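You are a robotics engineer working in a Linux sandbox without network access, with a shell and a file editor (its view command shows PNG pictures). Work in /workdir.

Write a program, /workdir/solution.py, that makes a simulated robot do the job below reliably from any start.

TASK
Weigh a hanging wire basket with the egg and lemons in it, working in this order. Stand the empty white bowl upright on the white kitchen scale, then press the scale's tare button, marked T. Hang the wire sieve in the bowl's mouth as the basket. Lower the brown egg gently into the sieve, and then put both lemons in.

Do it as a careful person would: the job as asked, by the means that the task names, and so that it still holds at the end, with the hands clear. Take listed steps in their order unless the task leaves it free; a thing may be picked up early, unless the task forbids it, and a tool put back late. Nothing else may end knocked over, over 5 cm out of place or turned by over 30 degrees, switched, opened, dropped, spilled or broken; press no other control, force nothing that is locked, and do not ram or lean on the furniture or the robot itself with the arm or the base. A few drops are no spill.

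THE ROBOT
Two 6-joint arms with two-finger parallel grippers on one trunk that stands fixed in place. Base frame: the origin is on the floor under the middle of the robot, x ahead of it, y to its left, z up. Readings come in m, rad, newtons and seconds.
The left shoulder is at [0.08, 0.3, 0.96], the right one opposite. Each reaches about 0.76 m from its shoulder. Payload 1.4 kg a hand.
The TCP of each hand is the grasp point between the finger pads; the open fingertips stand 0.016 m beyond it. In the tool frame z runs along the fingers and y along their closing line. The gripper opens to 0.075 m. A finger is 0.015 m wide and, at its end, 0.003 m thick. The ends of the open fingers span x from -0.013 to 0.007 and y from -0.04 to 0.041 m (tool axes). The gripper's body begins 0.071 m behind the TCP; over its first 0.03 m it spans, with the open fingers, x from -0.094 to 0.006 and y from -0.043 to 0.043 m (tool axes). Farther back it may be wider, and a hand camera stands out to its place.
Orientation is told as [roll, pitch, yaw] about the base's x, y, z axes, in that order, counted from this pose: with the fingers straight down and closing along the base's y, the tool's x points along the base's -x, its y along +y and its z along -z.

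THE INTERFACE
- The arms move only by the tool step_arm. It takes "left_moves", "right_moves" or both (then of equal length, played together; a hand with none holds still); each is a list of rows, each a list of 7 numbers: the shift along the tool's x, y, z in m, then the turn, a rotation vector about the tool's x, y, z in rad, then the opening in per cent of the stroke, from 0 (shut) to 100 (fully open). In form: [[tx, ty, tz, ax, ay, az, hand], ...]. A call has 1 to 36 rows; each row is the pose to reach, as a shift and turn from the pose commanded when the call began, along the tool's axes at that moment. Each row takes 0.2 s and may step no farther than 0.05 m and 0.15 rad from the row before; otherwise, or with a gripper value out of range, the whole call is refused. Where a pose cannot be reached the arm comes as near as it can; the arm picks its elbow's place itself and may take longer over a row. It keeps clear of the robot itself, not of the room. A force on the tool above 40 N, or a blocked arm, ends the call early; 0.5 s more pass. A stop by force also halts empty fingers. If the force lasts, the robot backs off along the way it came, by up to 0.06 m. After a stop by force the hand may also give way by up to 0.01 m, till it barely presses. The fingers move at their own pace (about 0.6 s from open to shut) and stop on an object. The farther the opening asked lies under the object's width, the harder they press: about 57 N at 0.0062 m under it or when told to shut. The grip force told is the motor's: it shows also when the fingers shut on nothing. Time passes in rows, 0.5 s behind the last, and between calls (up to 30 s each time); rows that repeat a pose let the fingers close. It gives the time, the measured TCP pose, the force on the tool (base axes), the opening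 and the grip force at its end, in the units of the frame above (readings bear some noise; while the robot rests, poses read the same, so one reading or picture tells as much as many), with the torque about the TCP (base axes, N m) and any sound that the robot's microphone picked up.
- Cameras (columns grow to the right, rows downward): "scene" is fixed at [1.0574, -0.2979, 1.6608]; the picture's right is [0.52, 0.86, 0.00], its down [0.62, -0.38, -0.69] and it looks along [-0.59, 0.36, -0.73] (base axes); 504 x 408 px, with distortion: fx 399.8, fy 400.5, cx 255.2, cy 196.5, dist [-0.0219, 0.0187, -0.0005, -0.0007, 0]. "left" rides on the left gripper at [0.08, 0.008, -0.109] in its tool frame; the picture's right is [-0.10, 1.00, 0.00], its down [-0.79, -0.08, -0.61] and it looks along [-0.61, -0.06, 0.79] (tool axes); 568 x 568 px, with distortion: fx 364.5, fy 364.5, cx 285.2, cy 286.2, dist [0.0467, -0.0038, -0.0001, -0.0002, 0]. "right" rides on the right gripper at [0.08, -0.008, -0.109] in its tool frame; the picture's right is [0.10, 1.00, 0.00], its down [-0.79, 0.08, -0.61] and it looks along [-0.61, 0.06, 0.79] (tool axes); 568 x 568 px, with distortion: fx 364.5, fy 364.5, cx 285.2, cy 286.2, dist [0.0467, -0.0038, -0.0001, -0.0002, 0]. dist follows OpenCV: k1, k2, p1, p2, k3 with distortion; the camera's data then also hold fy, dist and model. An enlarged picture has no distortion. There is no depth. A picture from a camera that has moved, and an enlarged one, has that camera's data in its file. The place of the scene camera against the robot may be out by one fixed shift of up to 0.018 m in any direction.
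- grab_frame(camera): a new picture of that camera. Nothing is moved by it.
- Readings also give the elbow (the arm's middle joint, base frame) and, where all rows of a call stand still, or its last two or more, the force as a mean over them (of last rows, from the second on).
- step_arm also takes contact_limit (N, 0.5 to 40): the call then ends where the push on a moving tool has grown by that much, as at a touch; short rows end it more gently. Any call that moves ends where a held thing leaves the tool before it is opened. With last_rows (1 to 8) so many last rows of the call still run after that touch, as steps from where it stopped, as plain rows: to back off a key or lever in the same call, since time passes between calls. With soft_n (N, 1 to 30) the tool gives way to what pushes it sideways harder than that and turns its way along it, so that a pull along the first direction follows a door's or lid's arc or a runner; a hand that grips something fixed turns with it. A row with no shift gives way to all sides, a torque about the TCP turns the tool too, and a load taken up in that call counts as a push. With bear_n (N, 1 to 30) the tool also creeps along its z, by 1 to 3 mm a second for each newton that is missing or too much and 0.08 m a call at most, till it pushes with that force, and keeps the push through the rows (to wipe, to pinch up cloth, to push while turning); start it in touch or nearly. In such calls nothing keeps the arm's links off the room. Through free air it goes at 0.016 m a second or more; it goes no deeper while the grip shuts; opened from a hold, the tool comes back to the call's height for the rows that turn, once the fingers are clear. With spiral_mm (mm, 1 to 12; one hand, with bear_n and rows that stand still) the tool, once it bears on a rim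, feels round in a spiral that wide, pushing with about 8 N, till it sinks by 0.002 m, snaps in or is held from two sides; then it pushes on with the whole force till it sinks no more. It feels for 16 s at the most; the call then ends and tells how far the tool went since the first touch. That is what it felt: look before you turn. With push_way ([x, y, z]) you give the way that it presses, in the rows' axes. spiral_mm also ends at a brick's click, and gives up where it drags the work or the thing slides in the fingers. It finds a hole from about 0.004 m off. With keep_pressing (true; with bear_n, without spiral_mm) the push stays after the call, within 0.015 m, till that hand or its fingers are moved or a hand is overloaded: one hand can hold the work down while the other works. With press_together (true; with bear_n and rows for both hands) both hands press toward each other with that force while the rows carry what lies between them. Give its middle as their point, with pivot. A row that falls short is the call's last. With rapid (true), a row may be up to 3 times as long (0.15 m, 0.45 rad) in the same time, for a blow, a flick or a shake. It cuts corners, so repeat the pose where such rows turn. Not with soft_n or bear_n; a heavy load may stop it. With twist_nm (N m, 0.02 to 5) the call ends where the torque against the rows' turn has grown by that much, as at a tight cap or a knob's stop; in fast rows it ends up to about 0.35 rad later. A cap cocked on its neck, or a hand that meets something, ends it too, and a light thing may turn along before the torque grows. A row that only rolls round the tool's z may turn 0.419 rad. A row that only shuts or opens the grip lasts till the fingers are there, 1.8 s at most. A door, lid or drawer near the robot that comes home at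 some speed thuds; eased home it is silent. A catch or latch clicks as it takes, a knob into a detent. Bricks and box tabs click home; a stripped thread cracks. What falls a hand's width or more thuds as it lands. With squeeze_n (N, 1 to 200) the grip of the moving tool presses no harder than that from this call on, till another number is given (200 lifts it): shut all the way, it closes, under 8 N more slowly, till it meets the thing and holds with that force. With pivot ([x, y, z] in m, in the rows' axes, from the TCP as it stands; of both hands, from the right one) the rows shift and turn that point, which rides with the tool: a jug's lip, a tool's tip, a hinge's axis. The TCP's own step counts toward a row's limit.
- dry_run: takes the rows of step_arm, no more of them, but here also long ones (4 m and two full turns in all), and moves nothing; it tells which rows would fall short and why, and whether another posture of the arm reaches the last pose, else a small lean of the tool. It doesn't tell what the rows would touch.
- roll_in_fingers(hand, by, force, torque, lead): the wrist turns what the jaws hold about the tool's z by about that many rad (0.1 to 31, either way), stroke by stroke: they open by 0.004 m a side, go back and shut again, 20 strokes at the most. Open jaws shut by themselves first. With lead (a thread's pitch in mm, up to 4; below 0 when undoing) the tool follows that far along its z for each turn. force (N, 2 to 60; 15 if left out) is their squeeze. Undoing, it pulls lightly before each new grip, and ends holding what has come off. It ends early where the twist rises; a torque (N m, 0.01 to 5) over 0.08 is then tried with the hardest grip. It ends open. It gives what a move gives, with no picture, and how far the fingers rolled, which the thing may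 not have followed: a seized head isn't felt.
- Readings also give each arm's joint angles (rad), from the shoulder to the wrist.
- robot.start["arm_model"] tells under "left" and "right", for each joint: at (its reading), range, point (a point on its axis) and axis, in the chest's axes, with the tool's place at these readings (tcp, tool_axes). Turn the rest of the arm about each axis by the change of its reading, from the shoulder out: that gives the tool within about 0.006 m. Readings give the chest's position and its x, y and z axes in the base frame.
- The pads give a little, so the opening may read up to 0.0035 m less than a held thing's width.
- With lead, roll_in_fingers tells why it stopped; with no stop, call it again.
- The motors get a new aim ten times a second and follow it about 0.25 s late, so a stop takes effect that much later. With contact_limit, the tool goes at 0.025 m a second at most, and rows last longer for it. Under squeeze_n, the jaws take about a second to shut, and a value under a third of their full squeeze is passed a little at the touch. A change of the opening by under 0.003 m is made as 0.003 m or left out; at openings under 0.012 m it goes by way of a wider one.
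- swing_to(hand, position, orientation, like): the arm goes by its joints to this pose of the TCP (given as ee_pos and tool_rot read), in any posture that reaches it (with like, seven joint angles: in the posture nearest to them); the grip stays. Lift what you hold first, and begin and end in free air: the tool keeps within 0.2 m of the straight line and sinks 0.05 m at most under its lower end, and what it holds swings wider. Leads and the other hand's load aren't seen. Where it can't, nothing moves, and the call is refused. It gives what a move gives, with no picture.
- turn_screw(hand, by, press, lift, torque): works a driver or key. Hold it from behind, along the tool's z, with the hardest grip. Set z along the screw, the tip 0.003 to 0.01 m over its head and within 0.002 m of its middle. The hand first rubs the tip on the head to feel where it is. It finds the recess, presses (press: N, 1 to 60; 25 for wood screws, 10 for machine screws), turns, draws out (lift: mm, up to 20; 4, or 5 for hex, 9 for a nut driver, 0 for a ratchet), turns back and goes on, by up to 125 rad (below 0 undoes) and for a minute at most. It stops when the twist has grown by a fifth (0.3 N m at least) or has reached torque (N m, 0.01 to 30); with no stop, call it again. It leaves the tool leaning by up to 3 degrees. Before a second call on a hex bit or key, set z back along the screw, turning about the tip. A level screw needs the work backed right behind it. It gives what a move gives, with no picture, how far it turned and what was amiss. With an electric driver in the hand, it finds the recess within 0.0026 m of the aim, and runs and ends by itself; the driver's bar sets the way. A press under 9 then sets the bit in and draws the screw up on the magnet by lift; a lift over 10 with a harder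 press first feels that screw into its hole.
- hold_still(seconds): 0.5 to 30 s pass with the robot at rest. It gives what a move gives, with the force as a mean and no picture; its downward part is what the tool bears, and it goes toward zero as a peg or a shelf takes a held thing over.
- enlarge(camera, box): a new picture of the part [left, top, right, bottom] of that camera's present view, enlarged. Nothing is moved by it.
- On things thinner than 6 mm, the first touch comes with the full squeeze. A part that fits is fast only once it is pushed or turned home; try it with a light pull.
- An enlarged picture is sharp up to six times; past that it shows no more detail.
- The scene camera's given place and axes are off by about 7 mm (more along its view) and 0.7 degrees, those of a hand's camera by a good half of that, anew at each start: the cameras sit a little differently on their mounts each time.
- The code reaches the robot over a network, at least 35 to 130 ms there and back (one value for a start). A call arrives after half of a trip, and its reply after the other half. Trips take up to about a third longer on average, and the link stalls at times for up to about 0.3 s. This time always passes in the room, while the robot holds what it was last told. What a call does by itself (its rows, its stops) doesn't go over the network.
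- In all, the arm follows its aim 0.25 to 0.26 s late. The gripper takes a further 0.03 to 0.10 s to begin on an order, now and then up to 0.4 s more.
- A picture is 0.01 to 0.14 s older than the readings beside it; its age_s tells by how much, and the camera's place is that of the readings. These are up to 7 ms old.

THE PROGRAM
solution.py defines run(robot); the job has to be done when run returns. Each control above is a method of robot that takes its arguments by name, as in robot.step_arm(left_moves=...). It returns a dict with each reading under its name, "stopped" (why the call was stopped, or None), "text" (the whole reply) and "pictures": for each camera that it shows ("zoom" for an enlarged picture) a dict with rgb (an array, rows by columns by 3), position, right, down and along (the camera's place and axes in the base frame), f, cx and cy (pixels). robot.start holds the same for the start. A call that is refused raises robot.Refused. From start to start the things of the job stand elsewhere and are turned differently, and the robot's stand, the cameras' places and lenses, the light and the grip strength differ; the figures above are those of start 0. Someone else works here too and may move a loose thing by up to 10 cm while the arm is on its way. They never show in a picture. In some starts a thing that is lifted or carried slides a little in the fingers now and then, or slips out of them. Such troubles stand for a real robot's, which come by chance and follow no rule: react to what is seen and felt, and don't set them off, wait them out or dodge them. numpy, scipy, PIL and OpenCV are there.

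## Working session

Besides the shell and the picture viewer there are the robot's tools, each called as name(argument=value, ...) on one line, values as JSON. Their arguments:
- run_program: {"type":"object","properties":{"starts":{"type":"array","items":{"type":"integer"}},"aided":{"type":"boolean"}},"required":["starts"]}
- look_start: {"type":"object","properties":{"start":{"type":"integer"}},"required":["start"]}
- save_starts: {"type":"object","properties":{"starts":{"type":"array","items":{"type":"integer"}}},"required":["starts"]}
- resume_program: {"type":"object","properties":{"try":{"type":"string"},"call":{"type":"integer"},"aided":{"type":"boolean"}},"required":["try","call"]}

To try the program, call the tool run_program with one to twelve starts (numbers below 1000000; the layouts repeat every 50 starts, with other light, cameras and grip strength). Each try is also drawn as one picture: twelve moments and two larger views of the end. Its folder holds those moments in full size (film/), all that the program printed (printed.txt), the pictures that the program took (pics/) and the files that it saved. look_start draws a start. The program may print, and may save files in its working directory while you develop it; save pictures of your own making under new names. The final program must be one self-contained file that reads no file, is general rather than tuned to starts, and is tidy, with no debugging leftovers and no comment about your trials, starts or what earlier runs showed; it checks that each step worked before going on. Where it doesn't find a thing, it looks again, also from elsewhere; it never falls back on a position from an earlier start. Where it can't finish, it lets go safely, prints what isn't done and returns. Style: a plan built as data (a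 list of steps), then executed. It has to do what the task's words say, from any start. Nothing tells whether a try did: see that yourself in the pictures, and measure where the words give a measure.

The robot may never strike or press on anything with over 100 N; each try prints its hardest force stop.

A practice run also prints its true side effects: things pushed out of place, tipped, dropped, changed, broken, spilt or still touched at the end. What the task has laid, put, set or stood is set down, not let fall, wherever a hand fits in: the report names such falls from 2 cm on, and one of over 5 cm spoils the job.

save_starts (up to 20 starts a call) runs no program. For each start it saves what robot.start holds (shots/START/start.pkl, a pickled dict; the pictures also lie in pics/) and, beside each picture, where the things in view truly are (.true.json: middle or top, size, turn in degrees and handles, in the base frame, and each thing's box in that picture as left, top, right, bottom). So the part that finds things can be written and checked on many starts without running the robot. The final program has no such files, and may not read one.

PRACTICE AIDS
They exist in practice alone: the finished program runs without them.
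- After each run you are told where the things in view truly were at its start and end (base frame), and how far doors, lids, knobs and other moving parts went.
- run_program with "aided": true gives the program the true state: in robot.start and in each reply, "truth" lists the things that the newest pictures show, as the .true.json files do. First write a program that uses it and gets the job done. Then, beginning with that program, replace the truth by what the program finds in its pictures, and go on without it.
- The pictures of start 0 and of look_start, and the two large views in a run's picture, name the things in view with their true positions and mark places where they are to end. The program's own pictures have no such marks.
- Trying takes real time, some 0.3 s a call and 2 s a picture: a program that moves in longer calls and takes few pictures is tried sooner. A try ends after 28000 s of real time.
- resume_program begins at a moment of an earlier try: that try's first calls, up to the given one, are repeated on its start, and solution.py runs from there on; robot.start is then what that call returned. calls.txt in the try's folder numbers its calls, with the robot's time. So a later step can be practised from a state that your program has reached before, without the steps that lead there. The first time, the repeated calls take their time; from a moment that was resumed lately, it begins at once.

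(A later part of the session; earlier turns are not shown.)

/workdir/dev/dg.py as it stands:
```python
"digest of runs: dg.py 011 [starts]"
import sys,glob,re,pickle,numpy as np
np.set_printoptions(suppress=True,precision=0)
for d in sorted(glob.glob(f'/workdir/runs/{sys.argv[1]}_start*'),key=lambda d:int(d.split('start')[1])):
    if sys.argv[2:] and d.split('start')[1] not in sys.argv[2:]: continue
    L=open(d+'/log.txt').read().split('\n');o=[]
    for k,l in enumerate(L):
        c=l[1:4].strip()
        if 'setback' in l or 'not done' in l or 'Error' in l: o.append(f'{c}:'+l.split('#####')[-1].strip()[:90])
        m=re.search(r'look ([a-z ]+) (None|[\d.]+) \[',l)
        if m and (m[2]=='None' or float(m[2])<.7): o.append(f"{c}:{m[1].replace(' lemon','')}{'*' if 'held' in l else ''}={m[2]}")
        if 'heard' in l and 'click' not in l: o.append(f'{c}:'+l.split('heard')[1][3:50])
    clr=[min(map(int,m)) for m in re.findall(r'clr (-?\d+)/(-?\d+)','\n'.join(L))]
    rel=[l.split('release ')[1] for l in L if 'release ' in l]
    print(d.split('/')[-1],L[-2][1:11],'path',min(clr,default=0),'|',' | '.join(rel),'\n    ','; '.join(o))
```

```bash
cd /workdir && grep -a -B8 -A6 -- '/-19' runs/028_start256/log.txt | cut -c1-260; echo; awk '/put the second/{f=1} f' runs/028_start428/log.txt | cut -c1-220 | tail -32
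```

```text
[110 171.7]   slide right by [ 9.8  1.  -7.9] 0deg -> off [0.5 0.1 0.3] 0.2 F [-4.5 -0.4 -0.4] w 53.3 g 0.1
[112 171.7] look sieve 0.98 [s112:0.65/0.98/1.0 r111:0.60/0.89/0.7 r111:0.59/0.92/0.7] at [ 661.1 -234.8  900.1] yaw 0 tilt 6.4 err [-7.1  4.2  1.4]
[113 174.6]   fingers right 0 F [-4.2  0.1 -0.6] w 25.3 g 50.9 moved [0.9 0.3 0.5]
[114 175.9]   slide right by [ 0.  0. 30.] 0deg -> off [ -6.3  -1.3 -15.8] 2.8 F [-2.3  0.  -4. ] w 25.3 g 50.5
[115 176.9]   slide right by [ 6.3  1.3 15.8] 3deg -> off [-3.9 -1.3 -7.9] 1.7 F [-0.5  0.2 -3.7] w 25.3 g 50.8
[117 176.9] look sieve 0.97 [s117:0.66/0.97/0.8 r116:0.34/0.96/0.5 r116:0.36/0.93/0.7] at [ 655.9 -235.9  917.7] yaw 0 tilt 4.5 err [-6.7  3.8  2.1] held [-66.1  -0.8 147.5] [  -0.3 -141.2   -0.7]
[117 176.9] slid sie [ 0.3 -0.5  0.2]
[117 176.9] plan delivery sieve 0.1 tilt 39 rel [ 0.1  0.  36. ]
[118 184.8]   travel right to [ 422.4  -51.7 1130.7] tilt 42 off [-2.7 -1.5 11.4] 3.2 clr 86/-19 F [3.1 1.8 4.6] w 25.3 g 50.3
[120 184.8] look sieve 0.92 [s120:0.62/0.87/1.1 r119:0.34/0.92/0.2 r119:0.34/0.96/0.4] at [ 570.   -37.5 1083.8] yaw 5 tilt 6.0 err [-4.6  4.6  2.6] held [-65.8   0.2 147.7] [  -0.5 -141.1   -0.7]
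[120 184.8] look bowl 1.0 [r119:1.00/0.78/1.2 r119:1.00/0.80/1.2 r119:1.00/0.28/1.1 r119:1.00/0.32/1.1 r119:1.00/0.80/1.1 r119:1.00/0.78/1.3 r119:1.00/0.20/3.8 r119:1.00/0.22/3.4 r119:1.00/0.25/2.8 r119:1.00/0.20/2.7] at [566.2 -39.5 919.1] yaw 1 tilt 0.4 err 
[120 184.8] plan delivery sieve 0.1 tilt 39 rel [ 0.1  0.  36. ]
[121 187.3]   slide right by [  3.3  -0.5 -10. ] 3deg -> off [-1.1  0.  -1. ] 0.4 F [-0.4  1.4  0.8] w 25.3 g 50.7
[122 189.4]   slide right by [  1.   -0.  -70.7] 2deg -> off [ 2.1  0.1 -6.1] 1.1 F [ 1.3  1.9 -1.5] w 25.3 g 50.3
[124 189.4] look sieve 1.0 [s124:0.62/1.00/1.1 r123:0.33/0.96/0.2 r123:0.34/0.96/0.5] at [567.1 -38.1 979.6] yaw 5 tilt 0.8 err [-5.   4.2  2.3] held [-64.9   0.4 147.1] [  -0.6 -140.9   -0.8]

[231 402.6] look second lemon 1.0 [l231:1.00/0.91/0.5] at [484.9 255.3 928. ] yaw -14 tilt 1.4 err [-3.1  5.3 -1. ]
[232 405.8]   fingers left 0 F [1.4 0.7 2.3] w 52.5 g 21.0 moved [-0.7 -0.1 -0.4]
[233 407.2]   slide left by [ 0.  0. 30.] 0deg -> off [ -3.9  -0.8 -10.8] 1.1 F [-6.4  1.  -4.3] w 52.5 g 20.7
[234 408.2]   slide left by [ 3.9  0.8 10.8] 1deg -> off [-0.4 -1.4 -0.4] 0.4 F [-7.2  1.1 -4.7] w 52.5 g 21.1
[235 408.2] look second lemon 0.81 [l235:0.50/0.62/0.6 l235:0.50/0.81/0.9] at [485.8 255.4 955.4] yaw -14 tilt 3.7 err [-1.2  7.4 -2.6] held [-5.7  0.4  0.4] [   1.6 -159.2   -0.2]
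[235 408.2] slid sec [-1.2 -0.5  1.7]
[235 408.2] plan delivery second lemon 70.1 tilt 72 rel [-41.3  21.8  90.1]
[236 420.2]   travel left to [ 627.9 -106.9 1095.5] tilt 90 off [0.1 2.7 0. ] 1.6 clr 83/71 F [-1.   0.4  0.8] w 52.5 g 20.6
[237 420.2] look second lemon 0.81 [l237:0.50/0.81/0.6] at [ 630.8 -105.7 1102.6] yaw -38 tilt 65.6 err [6.8 7.3 4.6] held [-6.3  0.6  1.9] [   1.6 -157.5   -0.3]
[238 420.2] look sieve 0.97 [s238:0.37/0.97/0.9 l237:0.58/0.71/0.9 l237:0.58/0.71/1.0 l237:0.58/0.69/1.0 l237:0.52/0.73/1.1 l237:0.51/0.74/1.1 l237:0.50/0.76/1.0 l237:0.48/0.56/1.4 l237:0.54/0.54/2.0 l237:0.55/0.55/1.7 l
[240 420.2] look egg 1.0 [l237:0.00/0.00/0.0 s239:0.44/0.64/1.0 s240:0.47/1.00/3.6 s240:0.47/0.00/7.4 s240:0.00/0.17/8.5 s240:0.22/0.00/0.0 s240:0.38/0.00/18.9] at [ 699.7 -133.4  981.7] yaw 24 tilt 30.0 err [ 1.7 17.6 -
[241 420.2] look first lemon 0.94 [s241:0.50/0.94/0.7 l237:0.00/0.00/0.0] at [ 663.5 -102.7  994. ] yaw -93 tilt 60.6 err [3.5 9.3 2. ]
[241 420.2] plan delivery second lemon 70.3 tilt 72 rel [-40.8  21.6  90.2]
[242 428.1]   slide left by [ 2.9 -4.8  1.2] 2deg -> off [-1.9  0.8 -3. ] 0.2 F [-4.2  4.5 -0.5] w 52.5 g 20.8
[243 429.7]   slide left by [ -1.5   1.2 -33.7] 12deg -> off [-0.  -0.8  2.9] 0.7 F [ 5.  -4.5  1.8] w 52.5 g 20.7
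[244 429.7] look second lemon 0.75 [l244:0.25/0.75/0.5 l244:0.25/0.75/0.7] at [ 632.6 -111.3 1067.9] yaw -34 tilt 55.2 err [7.6 7.7 1.9] held [-6.3  0.6  2.1] [   1.6 -157.6   -0.3]
[245 431.2]   slide left by [ -2.1   3.  -18.4] 6deg -> off [-0.2 -1.   3.2] 0.7 F [ 4.8 -4.4  0.7] w 52.5 g 20.8
[246 431.9]   slide left by [ 0.2  1.  -3.2] 1deg -> off [ 0.1 -0.3  1.1] 0.4 F [-6.1  4.9 -1.3] w 52.5 g 20.9
[247 432.8]   slide left by [ 1.4 -1.3 -3.8] 0deg -> off [-0.2  0.2 -3.1] 0.4 F [-0.3 -0.3 -0.7] w 52.5 g 21.2
[248 435.3]   fingers left 65 F [-4.8  3.8 -3.1] w 65.4 g 0.3 moved [ 1.1 -2.3  3.6]
[249 437.3]   slide left by [ 2.7  0.8 53.6] 17deg -> off [ 2.6 -2.7 -9.8] 1.2 F [ 9.3 -7.   1.2] w 65.4 g 0.0
[250 438.8]   slide left by [-4.1  2.9 62. ] 0deg -> off [-2.9  4.9 20.4] 2.3 F [-12.3   9.6  -6.4] w 65.4 g 0.1
[251 440.2]   fingers left 75 F [-0.6  0.9 -0.3] w 74.7 g 0.1 moved [-0.3 -0.3 -2.9]
[252 449.0]   travel left to [ 542.9  -77.  1114.7] tilt 54 off [ -0.   -2.6 -11. ] 1.3 clr 53/99 F [ 5.7 -4.   2.5] w 74.7 g 0.0
[253 449.0] look sieve 1.0 [l253:0.76/0.84/1.0 l253:0.77/0.84/1.0] at [ 671.7 -129.8  957.9] yaw 2 tilt 1.8 err [ 6.7 10.4  1.6]
[255 449.0] look second lemon 0.81 [s254:0.47/0.00/0.1 s254:0.44/0.00/0.7 l253:0.00/0.10/0.1 s255:0.66/0.76/2.2 s255:0.38/0.00/0.6 s255:0.66/0.00/1.5 s255:0.66/0.00/0.0 l253:0.50/0.81/2.2 l253:0.47/0.80/2.0 l253:0.44/0.0
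[257 449.0] look egg 1.0 [l253:0.00/0.60/0.3 s256:0.31/0.30/0.5 s257:0.38/1.00/4.7 s257:0.31/0.30/12.5 s257:0.50/0.00/0.0 l253:0.00/0.86/4.8 l253:0.00/0.00/0.0 l253:0.00/0.11/2.9] at [ 699.4 -132.5  981.8] yaw 24 tilt 30
[257 449.0] look first lemon 1.0 [l253:0.38/0.75/0.9 l253:0.38/0.75/1.0 l253:0.38/0.67/1.0 l253:0.38/0.92/1.4 l253:0.38/0.17/0.8 l253:0.41/0.08/0.3 l253:0.34/0.09/0.5 l253:0.34/0.55/0.9 l253:0.34/0.00/0.3 l253:0.38/0.67/
[257 449.0] release sec d53,-55 c5
[257 449.0] ##### draw back and look the result over
[258 455.4]   travel left to [ 284.8  381.8 1093.4] tilt 37 off [ 0.5  1.3 -0.6] 1.3 clr 94/99 F [ 2.5 -2.5  3.2] w 74.7 g 0.0
[259 455.4] ##### all done
```

run_program(starts=[502,505,507,511,514,516,520,522,524,525,526,529], aided=true)

```text
start 502: the program ran to its end; ended at 455 s after 245 calls; force stops 0; side effects: none; picture: runs/029_start502/film.png
truly, at the start (base frame, m): cereal bowl middle [0.58, 0.16, 0.934], turned -180.0 degrees; kitchen scale pan top [0.578, -0.04, 0.918], turned -90.0 degrees; kitchen scale tare button middle [0.474, -0.095, 0.919], slid to -0.0 (shut 0.0, open 0.002); sieve middle [0.6, -0.24, 0.946], turned -180.0 degrees; egg middle [0.42, -0.19, 0.92], turned -22.0 degrees; lemon middle [0.446, 0.118, 0.928]; lemon middle [0.405, 0.223, 0.929]; top baking unit drawer middle [0.584, -0.388, 0.771], slid to 0.0 (shut 0.0, open 0.475); glass mixing bowl middle [0.5, -0.56, 0.959], turned -90.0 degrees; kitchen scale middle [0.56, -0.04, 0.909], turned -90.0 degrees; second baking unit drawer middle [0.584, -0.388, 0.629], slid to 0.0 (shut 0.0, open 0.475); biscuit dough middle [0.7, 0.3, 0.912]; left baking cupboard door middle [0.386, 0.572, 0.506], turned to 0.0 degrees (shut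 0.0, open 108.0)
truly, at the end (base frame, m): cereal bowl middle [0.576, -0.04, 0.952], turned 139.0 degrees; kitchen scale tare button middle [0.474, -0.095, 0.919], slid to -0.0 (shut 0.0, open 0.002); sieve middle [0.511, -0.046, 1.009], turned -176.0 degrees; egg middle [0.608, -0.032, 0.983], turned -38.0 degrees; lemon middle [0.567, -0.01, 0.992]; lemon middle [0.584, -0.074, 0.993]; glass mixing bowl middle [0.5, -0.56, 0.959], turned -90.0 degrees; top baking unit drawer middle [0.584, -0.388, 0.771], slid to 0.0 (shut 0.0, open 0.475)
truly, parts that move: kitchen scale tare button slides from 0 (shut) to 2 (open) mm: -0 at the start, -0 to 2 on the way, -0 at the end; top baking unit drawer slides from 0 (shut) to 475 (open) mm: 0 at the start, 0 to 0 on the way, 0 at the end; second baking unit drawer slides from 0 (shut) to 475 (open) mm: 0 at the start, 0 to 0 on the way, 0 at the end; left baking cupboard door turns from 0 (shut) to 108 (open) degrees: 0 at the start, 0 to 0 on the way, 0 at the end; right baking cupboard door turns from 0 (shut) to 108 (open) degrees: 0 at the start, 0 to 0 on the way, 0 at the end
bring the empty hands above the things
find the things
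calibrate the left arm
calibrate the right arm
stand the bowl on the scale
press the tare button
hang the sieve in the bowl
lower the egg into the sieve
put the first lemon in
put the second lemon in
draw back and look the result over
all done

start 505: the program ran to its end; ended at 471 s after 252 calls; force stops 0; side effects: none; picture: runs/029_start505/film.png
truly, at the start (base frame, m): cereal bowl middle [0.599, 0.146, 0.934], turned -2.0 degrees; kitchen scale pan top [0.628, -0.04, 0.918], turned -90.0 degrees; kitchen scale tare button middle [0.524, -0.095, 0.919], slid to -0.0 (shut 0.0, open 0.002); sieve middle [0.65, -0.24, 0.946], turned -180.0 degrees; egg middle [0.47, -0.19, 0.92], turned -22.0 degrees; lemon middle [0.451, 0.136, 0.928]; lemon middle [0.446, 0.297, 0.929]; top baking unit drawer middle [0.634, -0.388, 0.771], slid to 0.0 (shut 0.0, open 0.475); glass mixing bowl middle [0.55, -0.56, 0.959], turned -90.0 degrees; kitchen scale middle [0.61, -0.04, 0.909], turned -90.0 degrees; second baking unit drawer middle [0.634, -0.388, 0.629], slid to 0.0 (shut 0.0, open 0.475); right baking cupboard door middle [0.436, 0.134, 0.506], turned to 0.0 degrees (shut 0.0, open 108.0); biscuit dough middle [0.75, 0.3, 0.912]
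truly, at the end (base frame, m): cereal bowl middle [0.619, -0.042, 0.952], turned 4.0 degrees; kitchen scale pan top [0.628, -0.04, 0.918], turned -90.0 degrees; kitchen scale tare button middle [0.524, -0.095, 0.919], slid to -0.0 (shut 0.0, open 0.002); sieve middle [0.553, -0.048, 1.01], turned -175.0 degrees; egg middle [0.648, -0.067, 0.983], turned -61.0 degrees; lemon middle [0.646, -0.019, 0.993]; lemon middle [0.598, -0.069, 0.993]; glass mixing bowl middle [0.55, -0.56, 0.959], turned -90.0 degrees
truly, parts that move: kitchen scale tare button slides from 0 (shut) to 2 (open) mm: -0 at the start, -0 to 2 on the way, -0 at the end; top baking unit drawer slides from 0 (shut) to 475 (open) mm: 0 at the start, 0 to 0 on the way, 0 at the end; second baking unit drawer slides from 0 (shut) to 475 (open) mm: 0 at the start, 0 to 0 on the way, 0 at the end; right baking cupboard door turns from 0 (shut) to 108 (open) degrees: 0 at the start, 0 to 0 on the way, 0 at the end
bring the empty hands above the things
find the things
calibrate the left arm
calibrate the right arm
stand the bowl on the scale
press the tare button
hang the sieve in the bowl
lower the egg into the sieve
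put the first lemon in
put the second lemon in
draw back and look the result over
all done

start 507: the program ran to its end; ended at 467 s after 247 calls; force stops 0; side effects: none; picture: runs/029_start507/film.png
truly, at the start (base frame, m): cereal bowl middle [0.63, 0.21, 0.934], turned -180.0 degrees; kitchen scale pan top [0.628, 0.01, 0.918], turned -90.0 degrees; kitchen scale tare button middle [0.524, -0.045, 0.919], slid to -0.0 (shut 0.0, open 0.002); sieve middle [0.65, -0.19, 0.946], turned -180.0 degrees; egg middle [0.47, -0.14, 0.92], turned -22.0 degrees; lemon middle [0.428, 0.087, 0.928]; lemon middle [0.474, 0.236, 0.929]; glass mixing bowl middle [0.55, -0.51, 0.959], turned -90.0 degrees; top baking unit drawer middle [0.634, -0.338, 0.771], slid to 0.0 (shut 0.0, open 0.475); second baking unit drawer middle [0.634, -0.338, 0.629], slid to 0.0 (shut 0.0, open 0.475); right baking cupboard door middle [0.436, 0.184, 0.506], turned to 0.0 degrees (shut 0.0, open 108.0); kitchen scale middle [0.61, 0.01, 0.909], turned -90.0 degrees
truly, at the end (base frame, m): cereal bowl middle [0.615, 0.007, 0.952], turned 178.0 degrees; kitchen scale tare button middle [0.524, -0.045, 0.919], slid to -0.0 (shut 0.0, open 0.002); sieve middle [0.549, 0.001, 1.011], turned -176.0 degrees; egg middle [0.637, 0.029, 0.981], turned -54.0 degrees; lemon middle [0.59, 0.031, 1.001]; lemon middle [0.62, -0.023, 0.99]; glass mixing bowl middle [0.55, -0.51, 0.959], turned -90.0 degrees
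truly, parts that move: kitchen scale tare button slides from 0 (shut) to 2 (open) mm: -0 at the start, -0 to 1.1 on the way, -0 at the end; top baking unit drawer slides from 0 (shut) to 475 (open) mm: 0 at the start, 0 to 0 on the way, 0 at the end; second baking unit drawer slides from 0 (shut) to 475 (open) mm: 0 at the start, 0 to 0 on the way, 0 at the end; right baking cupboard door turns from 0 (shut) to 108 (open) degrees: 0 at the start, 0 to 0 on the way, 0 at the end
bring the empty hands above the things
find the things
calibrate the left arm
calibrate the right arm
stand the bowl on the scale
press the tare button
hang the sieve in the bowl
lower the egg into the sieve
put the first lemon in
put the second lemon in
draw back and look the result over
all done

start 511: the program ran to its end; ended at 483 s after 226 calls; force stops 0; side effects: none; picture: runs/029_start511/film.png
truly, at the start (base frame, m): cereal bowl middle [0.53, 0.16, 0.934], turned -180.0 degrees; kitchen scale pan top [0.528, -0.04, 0.918], turned -90.0 degrees; kitchen scale tare button middle [0.424, -0.095, 0.919], slid to -0.0 (shut 0.0, open 0.002); sieve middle [0.55, -0.24, 0.946], turned -180.0 degrees; egg middle [0.37, -0.19, 0.92], turned -22.0 degrees; lemon middle [0.39, 0.111, 0.928]; lemon middle [0.339, 0.224, 0.929]; glass mixing bowl middle [0.45, -0.56, 0.959], turned -90.0 degrees; biscuit dough middle [0.65, 0.3, 0.912]; top baking unit drawer middle [0.534, -0.388, 0.771], slid to 0.0 (shut 0.0, open 0.475); kitchen scale middle [0.51, -0.04, 0.909], turned -90.0 degrees; whisk middle [0.639, -0.552, 0.922], turned 62.0 degrees
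truly, at the end (base frame, m): cereal bowl middle [0.528, -0.042, 0.952], turned 153.0 degrees; kitchen scale pan top [0.528, -0.04, 0.918], turned -90.0 degrees; kitchen scale tare button middle [0.424, -0.095, 0.919], slid to -0.0 (shut 0.0, open 0.002); sieve middle [0.462, -0.046, 1.01], turned -177.0 degrees; egg middle [0.556, -0.034, 0.981], turned -48.0 degrees; lemon middle [0.522, -0.005, 0.997]; lemon middle [0.52, -0.071, 0.991]; glass mixing bowl middle [0.45, -0.56, 0.959], turned -90.0 degrees; biscuit dough middle [0.65, 0.3, 0.912]
truly, parts that move: kitchen scale tare button slides from 0 (shut) to 2 (open) mm: -0 at the start, -0 to 1.1 on the way, -0 at the end; top baking unit drawer slides from 0 (shut) to 475 (open) mm: 0 at the start, 0 to 0 on the way, 0 at the end; second baking unit drawer slides from 0 (shut) to 475 (open) mm: 0 at the start, 0 to 0 on the way, 0 at the end; right baking cupboard door turns from 0 (shut) to 108 (open) degrees: 0 at the start, 0 to 0 on the way, 0 at the end
find the things
calibrate the left arm
calibrate the right arm
stand the bowl on the scale
press the tare button
hang the sieve in the bowl
lower the egg into the sieve
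put the first lemon in
put the second lemon in
draw back and look the result over
all done

start 514: the program ran to its end; ended at 457 s after 246 calls; force stops 0; side effects: none; picture: runs/029_start514/film.png
truly, at the start (base frame, m): cereal bowl middle [0.58, 0.16, 0.934], turned -180.0 degrees; kitchen scale pan top [0.578, -0.04, 0.918], turned -90.0 degrees; kitchen scale tare button middle [0.474, -0.095, 0.919], slid to -0.0 (shut 0.0, open 0.002); sieve middle [0.6, -0.24, 0.946], turned -180.0 degrees; egg middle [0.42, -0.19, 0.92], turned -22.0 degrees; lemon middle [0.438, 0.102, 0.928]; lemon middle [0.523, 0.277, 0.929]; top baking unit drawer middle [0.584, -0.388, 0.771], slid to 0.0 (shut 0.0, open 0.475); glass mixing bowl middle [0.5, -0.56, 0.959], turned -90.0 degrees; kitchen scale middle [0.56, -0.04, 0.909], turned -90.0 degrees; second baking unit drawer middle [0.584, -0.388, 0.629], slid to 0.0 (shut 0.0, open 0.475); biscuit dough middle [0.7, 0.3, 0.912]; right baking cupboard door middle [0.386, 0.134, 0.506], turned to 0.0 degrees (shut 0.0, open 108.0)
truly, at the end (base frame, m): cereal bowl middle [0.575, -0.046, 0.952], turned 179.0 degrees; kitchen scale pan top [0.578, -0.04, 0.918], turned -90.0 degrees; kitchen scale tare button middle [0.474, -0.095, 0.919], slid to -0.0 (shut 0.0, open 0.002); sieve middle [0.51, -0.051, 1.01], turned -177.0 degrees; egg middle [0.612, -0.049, 0.984], turned -61.0 degrees; lemon middle [0.569, -0.073, 0.99]; lemon middle [0.572, -0.011, 0.993]; glass mixing bowl middle [0.5, -0.56, 0.959], turned -90.0 degrees
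truly, parts that move: kitchen scale tare button slides from 0 (shut) to 2 (open) mm: -0 at the start, -0 to 1.1 on the way, -0 at the end; top baking unit drawer slides from 0 (shut) to 475 (open) mm: 0 at the start, 0 to 0 on the way, 0 at the end; second baking unit drawer slides from 0 (shut) to 475 (open) mm: 0 at the start, 0 to 0 on the way, 0 at the end; right baking cupboard door turns from 0 (shut) to 108 (open) degrees: 0 at the start, 0 to 0 on the way, 0 at the end
bring the empty hands above the things
find the things
calibrate the left arm
calibrate the right arm
stand the bowl on the scale
press the tare button
hang the sieve in the bowl
lower the egg into the sieve
put the first lemon in
put the second lemon in
draw back and look the result over
all done

start 516: the program ran to its end; ended at 458 s after 237 calls; force stops 0; side effects: none; picture: runs/029_start516/film.png
truly, at the start (base frame, m): cereal bowl middle [0.602, 0.235, 0.934], turned 90.0 degrees; kitchen scale pan top [0.628, 0.01, 0.918], turned -90.0 degrees; kitchen scale tare button middle [0.524, -0.045, 0.919], slid to -0.0 (shut 0.0, open 0.002); sieve middle [0.65, -0.19, 0.946], turned -180.0 degrees; egg middle [0.47, -0.14, 0.92], turned -22.0 degrees; lemon middle [0.425, 0.058, 0.928]; lemon middle [0.463, 0.296, 0.929]; glass mixing bowl middle [0.55, -0.51, 0.959], turned -90.0 degrees; top baking unit drawer middle [0.634, -0.338, 0.771], slid to 0.0 (shut 0.0, open 0.475); second baking unit drawer middle [0.634, -0.338, 0.629], slid to 0.0 (shut 0.0, open 0.475); right baking cupboard door middle [0.436, 0.184, 0.506], turned to 0.0 degrees (shut 0.0, open 108.0); kitchen scale middle [0.61, 0.01, 0.909], turned -90.0 degrees; biscuit dough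 middle [0.75, 0.35, 0.912]
truly, at the end (base frame, m): cereal bowl middle [0.611, 0.016, 0.952], turned 48.0 degrees; kitchen scale tare button middle [0.524, -0.045, 0.919], slid to -0.0 (shut 0.0, open 0.002); sieve middle [0.548, -0.002, 1.008], turned -165.0 degrees; egg middle [0.629, 0.039, 0.982], turned -58.0 degrees; lemon middle [0.623, -0.012, 0.99]; lemon middle [0.574, 0.03, 0.998]; glass mixing bowl middle [0.55, -0.51, 0.959], turned -90.0 degrees
truly, parts that move: kitchen scale tare button slides from 0 (shut) to 2 (open) mm: -0 at the start, -0 to 0.4 on the way, -0 at the end; top baking unit drawer slides from 0 (shut) to 475 (open) mm: 0 at the start, 0 to 0 on the way, 0 at the end; second baking unit drawer slides from 0 (shut) to 475 (open) mm: 0 at the start, 0 to 0 on the way, 0 at the end; right baking cupboard door turns from 0 (shut) to 108 (open) degrees: 0 at the start, 0 to 0 on the way, 0 at the end
bring the empty hands above the things
find the things
calibrate the left arm
calibrate the right arm
stand the bowl on the scale
press the tare button
hang the sieve in the bowl
lower the egg into the sieve
put the first lemon in
put the second lemon in
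draw back and look the result over
all done

start 520: the program ran to its end; ended at 427 s after 246 calls; force stops 0; side effects: none; picture: runs/029_start520/film.png
truly, at the start (base frame, m): cereal bowl middle [0.63, 0.21, 0.934], turned -180.0 degrees; kitchen scale pan top [0.628, 0.01, 0.918], turned -90.0 degrees; kitchen scale tare button middle [0.524, -0.045, 0.919], slid to -0.0 (shut 0.0, open 0.002); sieve middle [0.65, -0.19, 0.946], turned -180.0 degrees; egg middle [0.47, -0.14, 0.92], turned -22.0 degrees; lemon middle [0.454, 0.171, 0.928]; lemon middle [0.422, 0.34, 0.929]; glass mixing bowl middle [0.55, -0.51, 0.959], turned -90.0 degrees; top baking unit drawer middle [0.634, -0.338, 0.771], slid to 0.0 (shut 0.0, open 0.475); kitchen scale middle [0.61, 0.01, 0.909], turned -90.0 degrees; right baking cupboard door middle [0.436, 0.184, 0.506], turned to 0.0 degrees (shut 0.0, open 108.0); second baking unit drawer middle [0.634, -0.338, 0.629], slid to 0.0 (shut 0.0, open 0.475)
truly, at the end (base frame, m): cereal bowl middle [0.617, 0.006, 0.952], turned 148.0 degrees; kitchen scale tare button middle [0.524, -0.045, 0.919], slid to -0.0 (shut 0.0, open 0.002); sieve middle [0.552, -0.001, 1.007], turned -174.0 degrees; egg middle [0.639, 0.027, 0.983], turned -51.0 degrees; lemon middle [0.585, 0.026, 0.998]; lemon middle [0.623, -0.026, 0.992]; glass mixing bowl middle [0.55, -0.51, 0.959], turned -90.0 degrees
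truly, parts that move: kitchen scale tare button slides from 0 (shut) to 2 (open) mm: -0 at the start, -0 to 2 on the way, -0 at the end; top baking unit drawer slides from 0 (shut) to 475 (open) mm: 0 at the start, 0 to 0 on the way, 0 at the end; right baking cupboard door turns from 0 (shut) to 108 (open) degrees: 0 at the start, 0 to 0 on the way, 0 at the end; second baking unit drawer slides from 0 (shut) to 475 (open) mm: 0 at the start, 0 to 0 on the way, 0 at the end
bring the empty hands above the things
find the things
calibrate the left arm
calibrate the right arm
stand the bowl on the scale
press the tare button
hang the sieve in the bowl
lower the egg into the sieve
put the first lemon in
put the second lemon in
draw back and look the result over
all done

start 522: the program ran to its end; ended at 519 s after 252 calls; force stops 0; side effects: none; picture: runs/029_start522/film.png
truly, at the start (base frame, m): cereal bowl middle [0.58, 0.21, 0.934], turned -180.0 degrees; kitchen scale pan top [0.578, 0.01, 0.918], turned -90.0 degrees; kitchen scale tare button middle [0.474, -0.045, 0.919], slid to -0.0 (shut 0.0, open 0.002); sieve middle [0.6, -0.19, 0.946], turned -180.0 degrees; egg middle [0.42, -0.14, 0.92], turned -22.0 degrees; lemon middle [0.401, 0.189, 0.928]; lemon middle [0.538, 0.338, 0.929]; glass mixing bowl middle [0.5, -0.51, 0.959], turned -90.0 degrees; top baking unit drawer middle [0.584, -0.338, 0.771], slid to 0.0 (shut 0.0, open 0.475); second baking unit drawer middle [0.584, -0.338, 0.629], slid to 0.0 (shut 0.0, open 0.475); kitchen scale middle [0.56, 0.01, 0.909], turned -90.0 degrees; biscuit dough middle [0.7, 0.35, 0.912]; right baking cupboard door middle [0.386, 0.184, 0.506], turned to 0.0 degrees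 (shut 0.0, open 108.0); whisk middle [0.689, -0.502, 0.922], turned 62.0 degrees
truly, at the end (base frame, m): cereal bowl middle [0.578, 0.009, 0.952], turned 166.0 degrees; kitchen scale tare button middle [0.474, -0.045, 0.919], slid to -0.0 (shut 0.0, open 0.002); sieve middle [0.513, 0.0, 1.008], turned -173.0 degrees; egg middle [0.608, 0.031, 0.985], turned -78.0 degrees; lemon middle [0.578, -0.02, 0.991]; lemon middle [0.563, 0.041, 0.998]; glass mixing bowl middle [0.5, -0.51, 0.959], turned -90.0 degrees
truly, parts that move: kitchen scale tare button slides from 0 (shut) to 2 (open) mm: -0 at the start, -0 to 2 on the way, -0 at the end; top baking unit drawer slides from 0 (shut) to 475 (open) mm: 0 at the start, 0 to 0 on the way, 0 at the end; second baking unit drawer slides from 0 (shut) to 475 (open) mm: 0 at the start, 0 to 0 on the way, 0 at the end; right baking cupboard door turns from 0 (shut) to 108 (open) degrees: 0 at the start, 0 to 0 on the way, 0 at the end
bring the empty hands above the things
find the things
calibrate the left arm
calibrate the right arm
stand the bowl on the scale
press the tare button
hang the sieve in the bowl
lower the egg into the sieve
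put the first lemon in
put the second lemon in
draw back and look the result over
all done

start 524: the program ran to its end; ended at 649 s after 335 calls; force stops 0; side effects: none; picture: runs/029_start524/film.png
truly, at the start (base frame, m): cereal bowl middle [0.63, 0.21, 0.934], turned -180.0 degrees; kitchen scale pan top [0.628, 0.01, 0.918], turned -90.0 degrees; kitchen scale tare button middle [0.524, -0.045, 0.919], slid to -0.0 (shut 0.0, open 0.002); sieve middle [0.65, -0.19, 0.946], turned -180.0 degrees; egg middle [0.47, -0.14, 0.92], turned -22.0 degrees; lemon middle [0.447, 0.029, 0.928]; lemon middle [0.451, 0.162, 0.929]; glass mixing bowl middle [0.55, -0.51, 0.959], turned -90.0 degrees; top baking unit drawer middle [0.634, -0.338, 0.771], slid to 0.0 (shut 0.0, open 0.475); right baking cupboard door middle [0.436, 0.184, 0.506], turned to 0.0 degrees (shut 0.0, open 108.0); second baking unit drawer middle [0.634, -0.338, 0.629], slid to 0.0 (shut 0.0, open 0.475); kitchen scale middle [0.61, 0.01, 0.909], turned -90.0 degrees; biscuit dough middle [0.75, 0.35, 0.912]
truly, at the end (base frame, m): cereal bowl middle [0.615, 0.009, 0.952], turned 152.0 degrees; kitchen scale tare button middle [0.524, -0.045, 0.919], slid to -0.0 (shut 0.0, open 0.002); sieve middle [0.555, -0.016, 1.009], turned -158.0 degrees; egg middle [0.654, 0.009, 0.985], turned 102.0 degrees; lemon middle [0.606, -0.017, 0.99]; lemon middle [0.625, 0.045, 0.996]; glass mixing bowl middle [0.55, -0.51, 0.959], turned -90.0 degrees
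truly, parts that move: kitchen scale tare button slides from 0 (shut) to 2 (open) mm: -0 at the start, -0 to 1.4 on the way, -0 at the end; top baking unit drawer slides from 0 (shut) to 475 (open) mm: 0 at the start, 0 to 0 on the way, 0 at the end; right baking cupboard door turns from 0 (shut) to 108 (open) degrees: 0 at the start, 0 to 0 on the way, 0 at the end; second baking unit drawer slides from 0 (shut) to 475 (open) mm: 0 at the start, 0 to 0 on the way, 0 at the end
bring the empty hands above the things
find the things
calibrate the left arm
calibrate the right arm
stand the bowl on the scale
setback: the left arm stopped: stopped in row 6 (left hand): the held thing left the tool; the commanded pose is now the measured one
bring the empty hands above the things
find the things
stand the bowl on the scale
setback: the bowl has moved
bring the empty hands above the things
stand the bowl on the scale
press the tare button
hang the sieve in the bowl
setback: the right arm stopped: stopped in row 4 (right hand): the held thing left the tool; the commanded pose is now the measured one
bring the empty hands above the things
find the things
hang the sieve in the bowl
lower the egg into the sieve
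put the first lemon in
put the second lemon in
draw back and look the result over
all done

start 525: the program ran to its end; ended at 474 s after 240 calls; force stops 0; side effects: none; picture: runs/029_start525/film.png
truly, at the start (base frame, m): cereal bowl middle [0.58, 0.21, 0.934], turned -180.0 degrees; kitchen scale pan top [0.578, 0.01, 0.918], turned -90.0 degrees; kitchen scale tare button middle [0.474, -0.045, 0.919], slid to -0.0 (shut 0.0, open 0.002); sieve middle [0.6, -0.19, 0.946], turned -180.0 degrees; egg middle [0.42, -0.14, 0.92], turned -22.0 degrees; lemon middle [0.387, 0.18, 0.928]; lemon middle [0.523, 0.372, 0.929]; glass mixing bowl middle [0.5, -0.51, 0.959], turned -90.0 degrees; top baking unit drawer middle [0.584, -0.338, 0.771], slid to 0.0 (shut 0.0, open 0.475); second baking unit drawer middle [0.584, -0.338, 0.629], slid to 0.0 (shut 0.0, open 0.475); kitchen scale middle [0.56, 0.01, 0.909], turned -90.0 degrees; biscuit dough middle [0.7, 0.35, 0.912]; right baking cupboard door middle [0.386, 0.184, 0.506], turned to 0.0 degrees (shut 0.0, open 108.0); whisk middle [0.689, -0.502, 0.922], turned 62.0 degrees
truly, at the end (base frame, m): cereal bowl middle [0.571, 0.009, 0.952], turned 152.0 degrees; kitchen scale tare button middle [0.474, -0.045, 0.919], slid to -0.0 (shut 0.0, open 0.002); sieve middle [0.506, 0.001, 1.009], turned -173.0 degrees; egg middle [0.603, 0.013, 0.983], turned -62.0 degrees; lemon middle [0.563, -0.021, 0.989]; lemon middle [0.551, 0.037, 0.992]; glass mixing bowl middle [0.5, -0.51, 0.959], turned -90.0 degrees; top baking unit drawer middle [0.584, -0.338, 0.771], slid to 0.0 (shut 0.0, open 0.475); whisk middle [0.689, -0.502, 0.922], turned 62.0 degrees
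truly, parts that move: kitchen scale tare button slides from 0 (shut) to 2 (open) mm: -0 at the start, -0 to 1.3 on the way, -0 at the end; top baking unit drawer slides from 0 (shut) to 475 (open) mm: 0 at the start, 0 to 0 on the way, 0 at the end; second baking unit drawer slides from 0 (shut) to 475 (open) mm: 0 at the start, 0 to 0 on the way, 0 at the end; right baking cupboard door turns from 0 (shut) to 108 (open) degrees: 0 at the start, 0 to 0 on the way, 0 at the end
bring the empty hands above the things
find the things
calibrate the left arm
calibrate the right arm
stand the bowl on the scale
press the tare button
hang the sieve in the bowl
lower the egg into the sieve
put the first lemon in
put the second lemon in
draw back and look the result over
all done

start 526: the program ran to its end; ended at 449 s after 244 calls; force stops 0; side effects: none; picture: runs/029_start526/film.png
truly, at the start (base frame, m): cereal bowl middle [0.58, 0.16, 0.934], turned -180.0 degrees; kitchen scale pan top [0.578, -0.04, 0.918], turned -90.0 degrees; kitchen scale tare button middle [0.474, -0.095, 0.919], slid to -0.0 (shut 0.0, open 0.002); sieve middle [0.6, -0.24, 0.946], turned -180.0 degrees; egg middle [0.42, -0.19, 0.92], turned -22.0 degrees; lemon middle [0.394, 0.118, 0.928]; lemon middle [0.435, 0.297, 0.929]; top baking unit drawer middle [0.584, -0.388, 0.771], slid to 0.0 (shut 0.0, open 0.475); kitchen scale middle [0.56, -0.04, 0.909], turned -90.0 degrees; second baking unit drawer middle [0.584, -0.388, 0.629], slid to 0.0 (shut 0.0, open 0.475); biscuit dough middle [0.7, 0.3, 0.912]; right baking cupboard door middle [0.386, 0.134, 0.506], turned to 0.0 degrees (shut 0.0, open 108.0)
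truly, at the end (base frame, m): cereal bowl middle [0.573, -0.038, 0.952], turned 176.0 degrees; kitchen scale tare button middle [0.474, -0.095, 0.919], slid to -0.0 (shut 0.0, open 0.002); sieve middle [0.508, -0.043, 1.009], turned -177.0 degrees; egg middle [0.602, -0.028, 0.982], turned -79.0 degrees; lemon middle [0.579, -0.07, 0.991]; lemon middle [0.565, 0.0, 0.996]; glass mixing bowl middle [0.5, -0.56, 0.959], turned -90.0 degrees; top baking unit drawer middle [0.584, -0.388, 0.771], slid to 0.0 (shut 0.0, open 0.475); biscuit dough middle [0.7, 0.3, 0.912]
truly, parts that move: kitchen scale tare button slides from 0 (shut) to 2 (open) mm: -0 at the start, -0 to 1.1 on the way, -0 at the end; top baking unit drawer slides from 0 (shut) to 475 (open) mm: 0 at the start, 0 to 0 on the way, 0 at the end; second baking unit drawer slides from 0 (shut) to 475 (open) mm: 0 at the start, 0 to 0 on the way, 0 at the end; right baking cupboard door turns from 0 (shut) to 108 (open) degrees: 0 at the start, 0 to 0 on the way, 0 at the end
bring the empty hands above the things
find the things
calibrate the left arm
calibrate the right arm
stand the bowl on the scale
press the tare button
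hang the sieve in the bowl
lower the egg into the sieve
put the first lemon in
put the second lemon in
draw back and look the result over
all done

start 529: the program ran to its end; ended at 437 s after 250 calls; force stops 0; side effects: none; picture: runs/029_start529/film.png
truly, at the start (base frame, m): cereal bowl middle [0.602, 0.187, 0.934], turned -4.0 degrees; kitchen scale pan top [0.628, -0.09, 0.918], turned -90.0 degrees; kitchen scale tare button middle [0.524, -0.145, 0.919], slid to -0.0 (shut 0.0, open 0.002); sieve middle [0.65, -0.29, 0.946], turned -180.0 degrees; egg middle [0.47, -0.24, 0.92], turned -22.0 degrees; lemon middle [0.43, 0.007, 0.928]; lemon middle [0.455, 0.262, 0.929]; kitchen scale middle [0.61, -0.09, 0.909], turned -90.0 degrees; top baking unit drawer middle [0.634, -0.438, 0.771], slid to 0.0 (shut 0.0, open 0.475); glass mixing bowl middle [0.55, -0.61, 0.959], turned -90.0 degrees; second baking unit drawer middle [0.634, -0.438, 0.629], slid to 0.0 (shut 0.0, open 0.475); biscuit dough middle [0.75, 0.25, 0.912]
truly, at the end (base frame, m): cereal bowl middle [0.613, -0.09, 0.952], turned -63.0 degrees; kitchen scale pan top [0.628, -0.09, 0.918], turned -90.0 degrees; kitchen scale tare button middle [0.524, -0.145, 0.919], slid to -0.0 (shut 0.0, open 0.002); sieve middle [0.548, -0.094, 1.01], turned -178.0 degrees; egg middle [0.64, -0.074, 0.982], turned -44.0 degrees; lemon middle [0.597, -0.066, 1.0]; lemon middle [0.617, -0.121, 0.99]; glass mixing bowl middle [0.55, -0.61, 0.959], turned -90.0 degrees
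truly, parts that move: kitchen scale tare button slides from 0 (shut) to 2 (open) mm: -0 at the start, -0 to 2 on the way, -0 at the end; top baking unit drawer slides from 0 (shut) to 475 (open) mm: 0 at the start, 0 to 0 on the way, 0 at the end; second baking unit drawer slides from 0 (shut) to 475 (open) mm: 0 at the start, 0 to 0 on the way, 0 at the end; right baking cupboard door turns from 0 (shut) to 108 (open) degrees: 0 at the start, 0 to 0 on the way, 0 at the end
bring the empty hands above the things
find the things
calibrate the left arm
calibrate the right arm
stand the bowl on the scale
press the tare button
hang the sieve in the bowl
lower the egg into the sieve
put the first lemon in
put the second lemon in
draw back and look the result over
all done
```

```bash
cd /workdir; python3 dev/dg.py 029 | cut -c1-420
```

```text
029_start502 244 454.5] path 13 | bow d4,-0 c34 | sie d0,-3 c59 | egg d11,-7 c6 | fir d33,-30 c11 | sec d3,-32 c4 
     163:egg*=None; 231:second*=None
029_start505 251 470.5] path 24 | bow d1,0 c38 | sie d5,2 c13 | egg d6,-1 c4 | fir d12,-33 c7 | sec d7,-36 c4 
     169:egg*=None
029_start507 246 467.2] path 3 | bow d2,0 c35 | sie d1,-0 c68 | egg d3,-9 c3 | fir d18,-38 c9 | sec d6,-36 c5 
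     163:egg*=None
029_start511 225 482.7] path 0 | bow d1,0 c32 | sie d3,-0 c44 | egg d3,-8 c6 | fir d6,-22 c8 | sec d13,-32 c7 
     27:scale=None; 33:scale=None; 178:first*=0.5
029_start514 245 457.3] path 14 | bow d3,-0 c31 | sie d1,-1 c43 | egg d2,-5 c4 | fir d22,-32 c6 | sec d14,-37 c7 
     163:egg*=None
029_start516 236 457.8] path -22 | bow d3,-0 c30 | sie d7,-2 c65 | egg d7,-5 c1 | fir d10,-31 c8 | sec d23,-34 c11 
     164:egg*=None; 189:first*=0.59; 191:first*=0.56; 195:first*=None; 221:second*=0.53
029_start520 245 426.9] path 7 | bow d3,-0 c32 | sie d3,-4 c18 | egg d11,-8 c5 | fir d8,-32 c7 | sec d20,-31 c8 
     163:egg*=None; 194:egg=None; 197:first*=None; 223:second*=0.6; 227:egg=None
029_start522 251 518.2] path 13 | bow d2,-0 c32 | sie d4,0 c64 | egg d7,-2 c1 | fir d9,-15 c0 | sec d7,-30 c9 
     169:egg*=None; 248:egg=None
029_start524 334 648.8] path 16 | bow d5,-0 c35 | sie d2,0 c62 | egg d16,-6 c4 | fir d20,-27 c6 | sec d7,-36 c4 
     63:setback: the left arm stopped: stopped in row 6 (left hand): the held thing left the tool;; 84:setback: the bowl has moved; 178:setback: the right arm stopped: stopped in row 4 (right hand): the held thing left the too; 250:egg*=None; 311:second*=0.69
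029_start525 239 474.2] path -7 | bow d1,-0 c32 | sie d2,-0 c51 | egg d13,-6 c4 | fir d17,-23 c5 | sec d44,-38 c6 
     219:second*=0.62
029_start526 243 448.9] path 35 | bow d1,-0 c34 | sie d1,0 c55 | egg d5,-7 c6 | fir d1,-21 c3 | sec d19,-29 c8 
     164:egg*=None
029_start529 249 436.2] path 22 | bow d2,0 c16 | sie d2,-2 c66 | egg d10,-2 c-0 | fir d2,-33 c5 | sec d20,-38 c9 
     
```

```bash
cd /workdir && grep -a -B9 -A1 'left the tool' runs/029_start524/log.txt | grep -av '#####' | cut -c1-210 | head -40
```

```text
[ 54  96.9]   slide left by [  7.2  -5.8 -20.5] 1deg -> off [ 0.5 -0.4 -1.4] 0.2 F [-6.8  0.8  0. ] w 44.0 g 0.0
[ 55  97.7]   slide left by [-0.5  0.4  1.4] 0deg -> off [ 0.5 -0.4 -1. ] 0.1 F [-0.9  0.7 -0.4] w 44.0 g 0.1
[ 57  97.7] look bowl 0.98 [s57:0.88/0.98/0.6 l56:0.53/0.91/0.6] at [625.6 212.1 900. ] yaw 0 tilt 0.2 err [-4.4  2.1  0. ]
[ 58 101.0]   fingers left 0 F [-4.  0.  0.] w 10.9 g 50.5 moved [-0.6  1.1 -2.5]
[ 59 102.4]   slide left by [ 0.  0. 30.] 0deg -> off [-13.    1.2 -20.5] 4.6 F [-0.6  0.7 -2.9] w 10.9 g 50.2
[ 60 103.8]   slide left by [13.  -1.2 20.5] 5deg -> off [ -3.4   0.4 -11. ] 2.1 F [ 9.6 -0.2 -1.9] w 10.9 g 50.0
[ 62 103.8] look bowl 1.0 [s62:0.72/1.00/1.1 l61:0.53/0.91/1.0 l61:0.53/0.94/0.7] at [622.5 209.3 917.1] yaw -1 tilt 1.7 err [-4.5  2.3  1.1] held [38.3 57.  53.1] [ -83.7 -112.1   16.8]
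[ 62 103.8] slid bow [-1.2  3.8 -1.4]
[ 62 103.8] plan delivery bowl 22.5 tilt 41 rel [ 2.   0.3 18. ]
[ 63 111.1]    !! stopped in row 6 (left hand): the held thing left the tool; the commanded pose is now the measured one [('stopped in row 6 (left hand)', 'the held thing left the tool; the commanded pose is no
--
[169 306.2]   slide right by [-3.2 -0.1 -2.8] 1deg -> off [2.9 0.9 3.1] 0.6 F [0.7 0.7 0.9] w 52.0 g 0.0
[170 307.0]   slide right by [-2.9 -0.9 -3.1] 1deg -> off [1.2 0.9 0.3] 0.3 F [3.3 0.4 1.9] w 52.0 g 0.0
[172 307.0] look sieve 0.91 [s172:0.66/0.91/1.4 r171:0.57/0.82/1.0 r171:0.56/0.86/0.9] at [ 721.3 -178.5  899.8] yaw 1 tilt 6.5 err [3.1 8.7 1. ]
[173 310.1]   fingers right 0 F [1.3 1.2 1.6] w 25.4 g 48.3 moved [ 0.2 -1.1 -0. ]
[174 311.4]   slide right by [ 0.  0. 30.] 0deg -> off [ -8.2  -1.2 -21.7] 3.3 F [-5.5 -2.6 -4.4] w 25.4 g 48.1
[175 312.6]   slide right by [ 8.2  1.2 21.7] 3deg -> off [-4.  -0.1 -7.5] 1.7 F [ 0.3 -2.1 -1. ] w 25.4 g 48.6
[177 312.6] look sieve 0.95 [s177:0.66/0.95/1.3 r176:0.31/0.91/0.8 r176:0.35/0.91/1.0] at [ 714.8 -180.4  919.4] yaw 1 tilt 4.6 err [3.2 7.2 2.8] held [-54.2  -0.3 149.9] [  -0.3 -136.6   -0.3]
[177 312.6] slid sie [ 0.9 -0.8 -1.3]
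[177 312.6] plan delivery sieve 1.5 tilt 43 rel [ 0.1  0.  36. ]
[178 319.2]    !! stopped in row 4 (right hand): the held thing left the tool; the commanded pose is now the measured one [('stopped in row 4 (right hand)', 'the held thing left the tool; the commanded pose is 
```

```bash
cd /workdir && ls && ls dev runs | head -100 && cat dev/mk.sh && wc -l src/*.py && awk 'length>120' src/*.py | head
```

```text
__pycache__
dev
pics
runs
shots
solution.py
src
start0
view
dev:
V.pkl
__pycache__
build.py
col.py
dg.py
ends.py
events.py
fault_hook.py
faults.py
final_v1.py
fing.py
fing2.py
fit0.py
fit1.py
geo0.py
geo1.py
geo2.py
geo3.py
hooks.py
lg.sh
lib.py
main.py
mk.sh
mk_bowl.py
mk_first.py
mkset.py
mont.py
shots.py
sub.py
t_all.py
t_bench.py
t_bowl.py
t_bowl_r.py
t_chan.py
t_disp.py
t_egg.py
t_fb.py
t_find.py
t_first.py
t_first2.py
t_first3.py
t_held.py
t_look.py
t_mc.py
t_mc2.py
t_moved.py
t_multi.py
t_par.py
t_path.py
t_plan.py
t_plan2.py
t_rank.py
t_rank2.py
t_refit.py
t_replay.py
t_rest.py
t_rim.py
t_ring.py
t_ring2.py
t_scan.py
t_scan2.py
t_side.py
t_sv.py
t_z.py
tt.py
v_multi.py

runs:
002_start0
003_start0
004_start0
004_start13
004_start3
005_start0
006_start0
007_start0
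008_start0
009_start0
010_start1
010_start2
011_start0
011_start1
011_start3
012_start10
012_start2
012_start4
012_start5
012_start6
012_start7
012_start8
012_start9
013_start11
013_start12
013_start13
013_start14
013_start15
013_start16
013_start5
013_start8
#!/bin/bash
cd /workdir; cat src/*.py > dev/main.py
if [ "$1" = final ]; then cp dev/main.py solution.py; else cat dev/main.py dev/hooks.py dev/fault_hook.py > solution.py; fi
python3 -m py_compile solution.py && wc -l solution.py
  201 src/a_geometry.py
  201 src/b_shapes.py
  172 src/c_vision.py
  140 src/d_world.py
  224 src/e_eyes.py
  366 src/f_planner.py
  113 src/g_arm.py
  390 src/h_job.py
 1807 total
```

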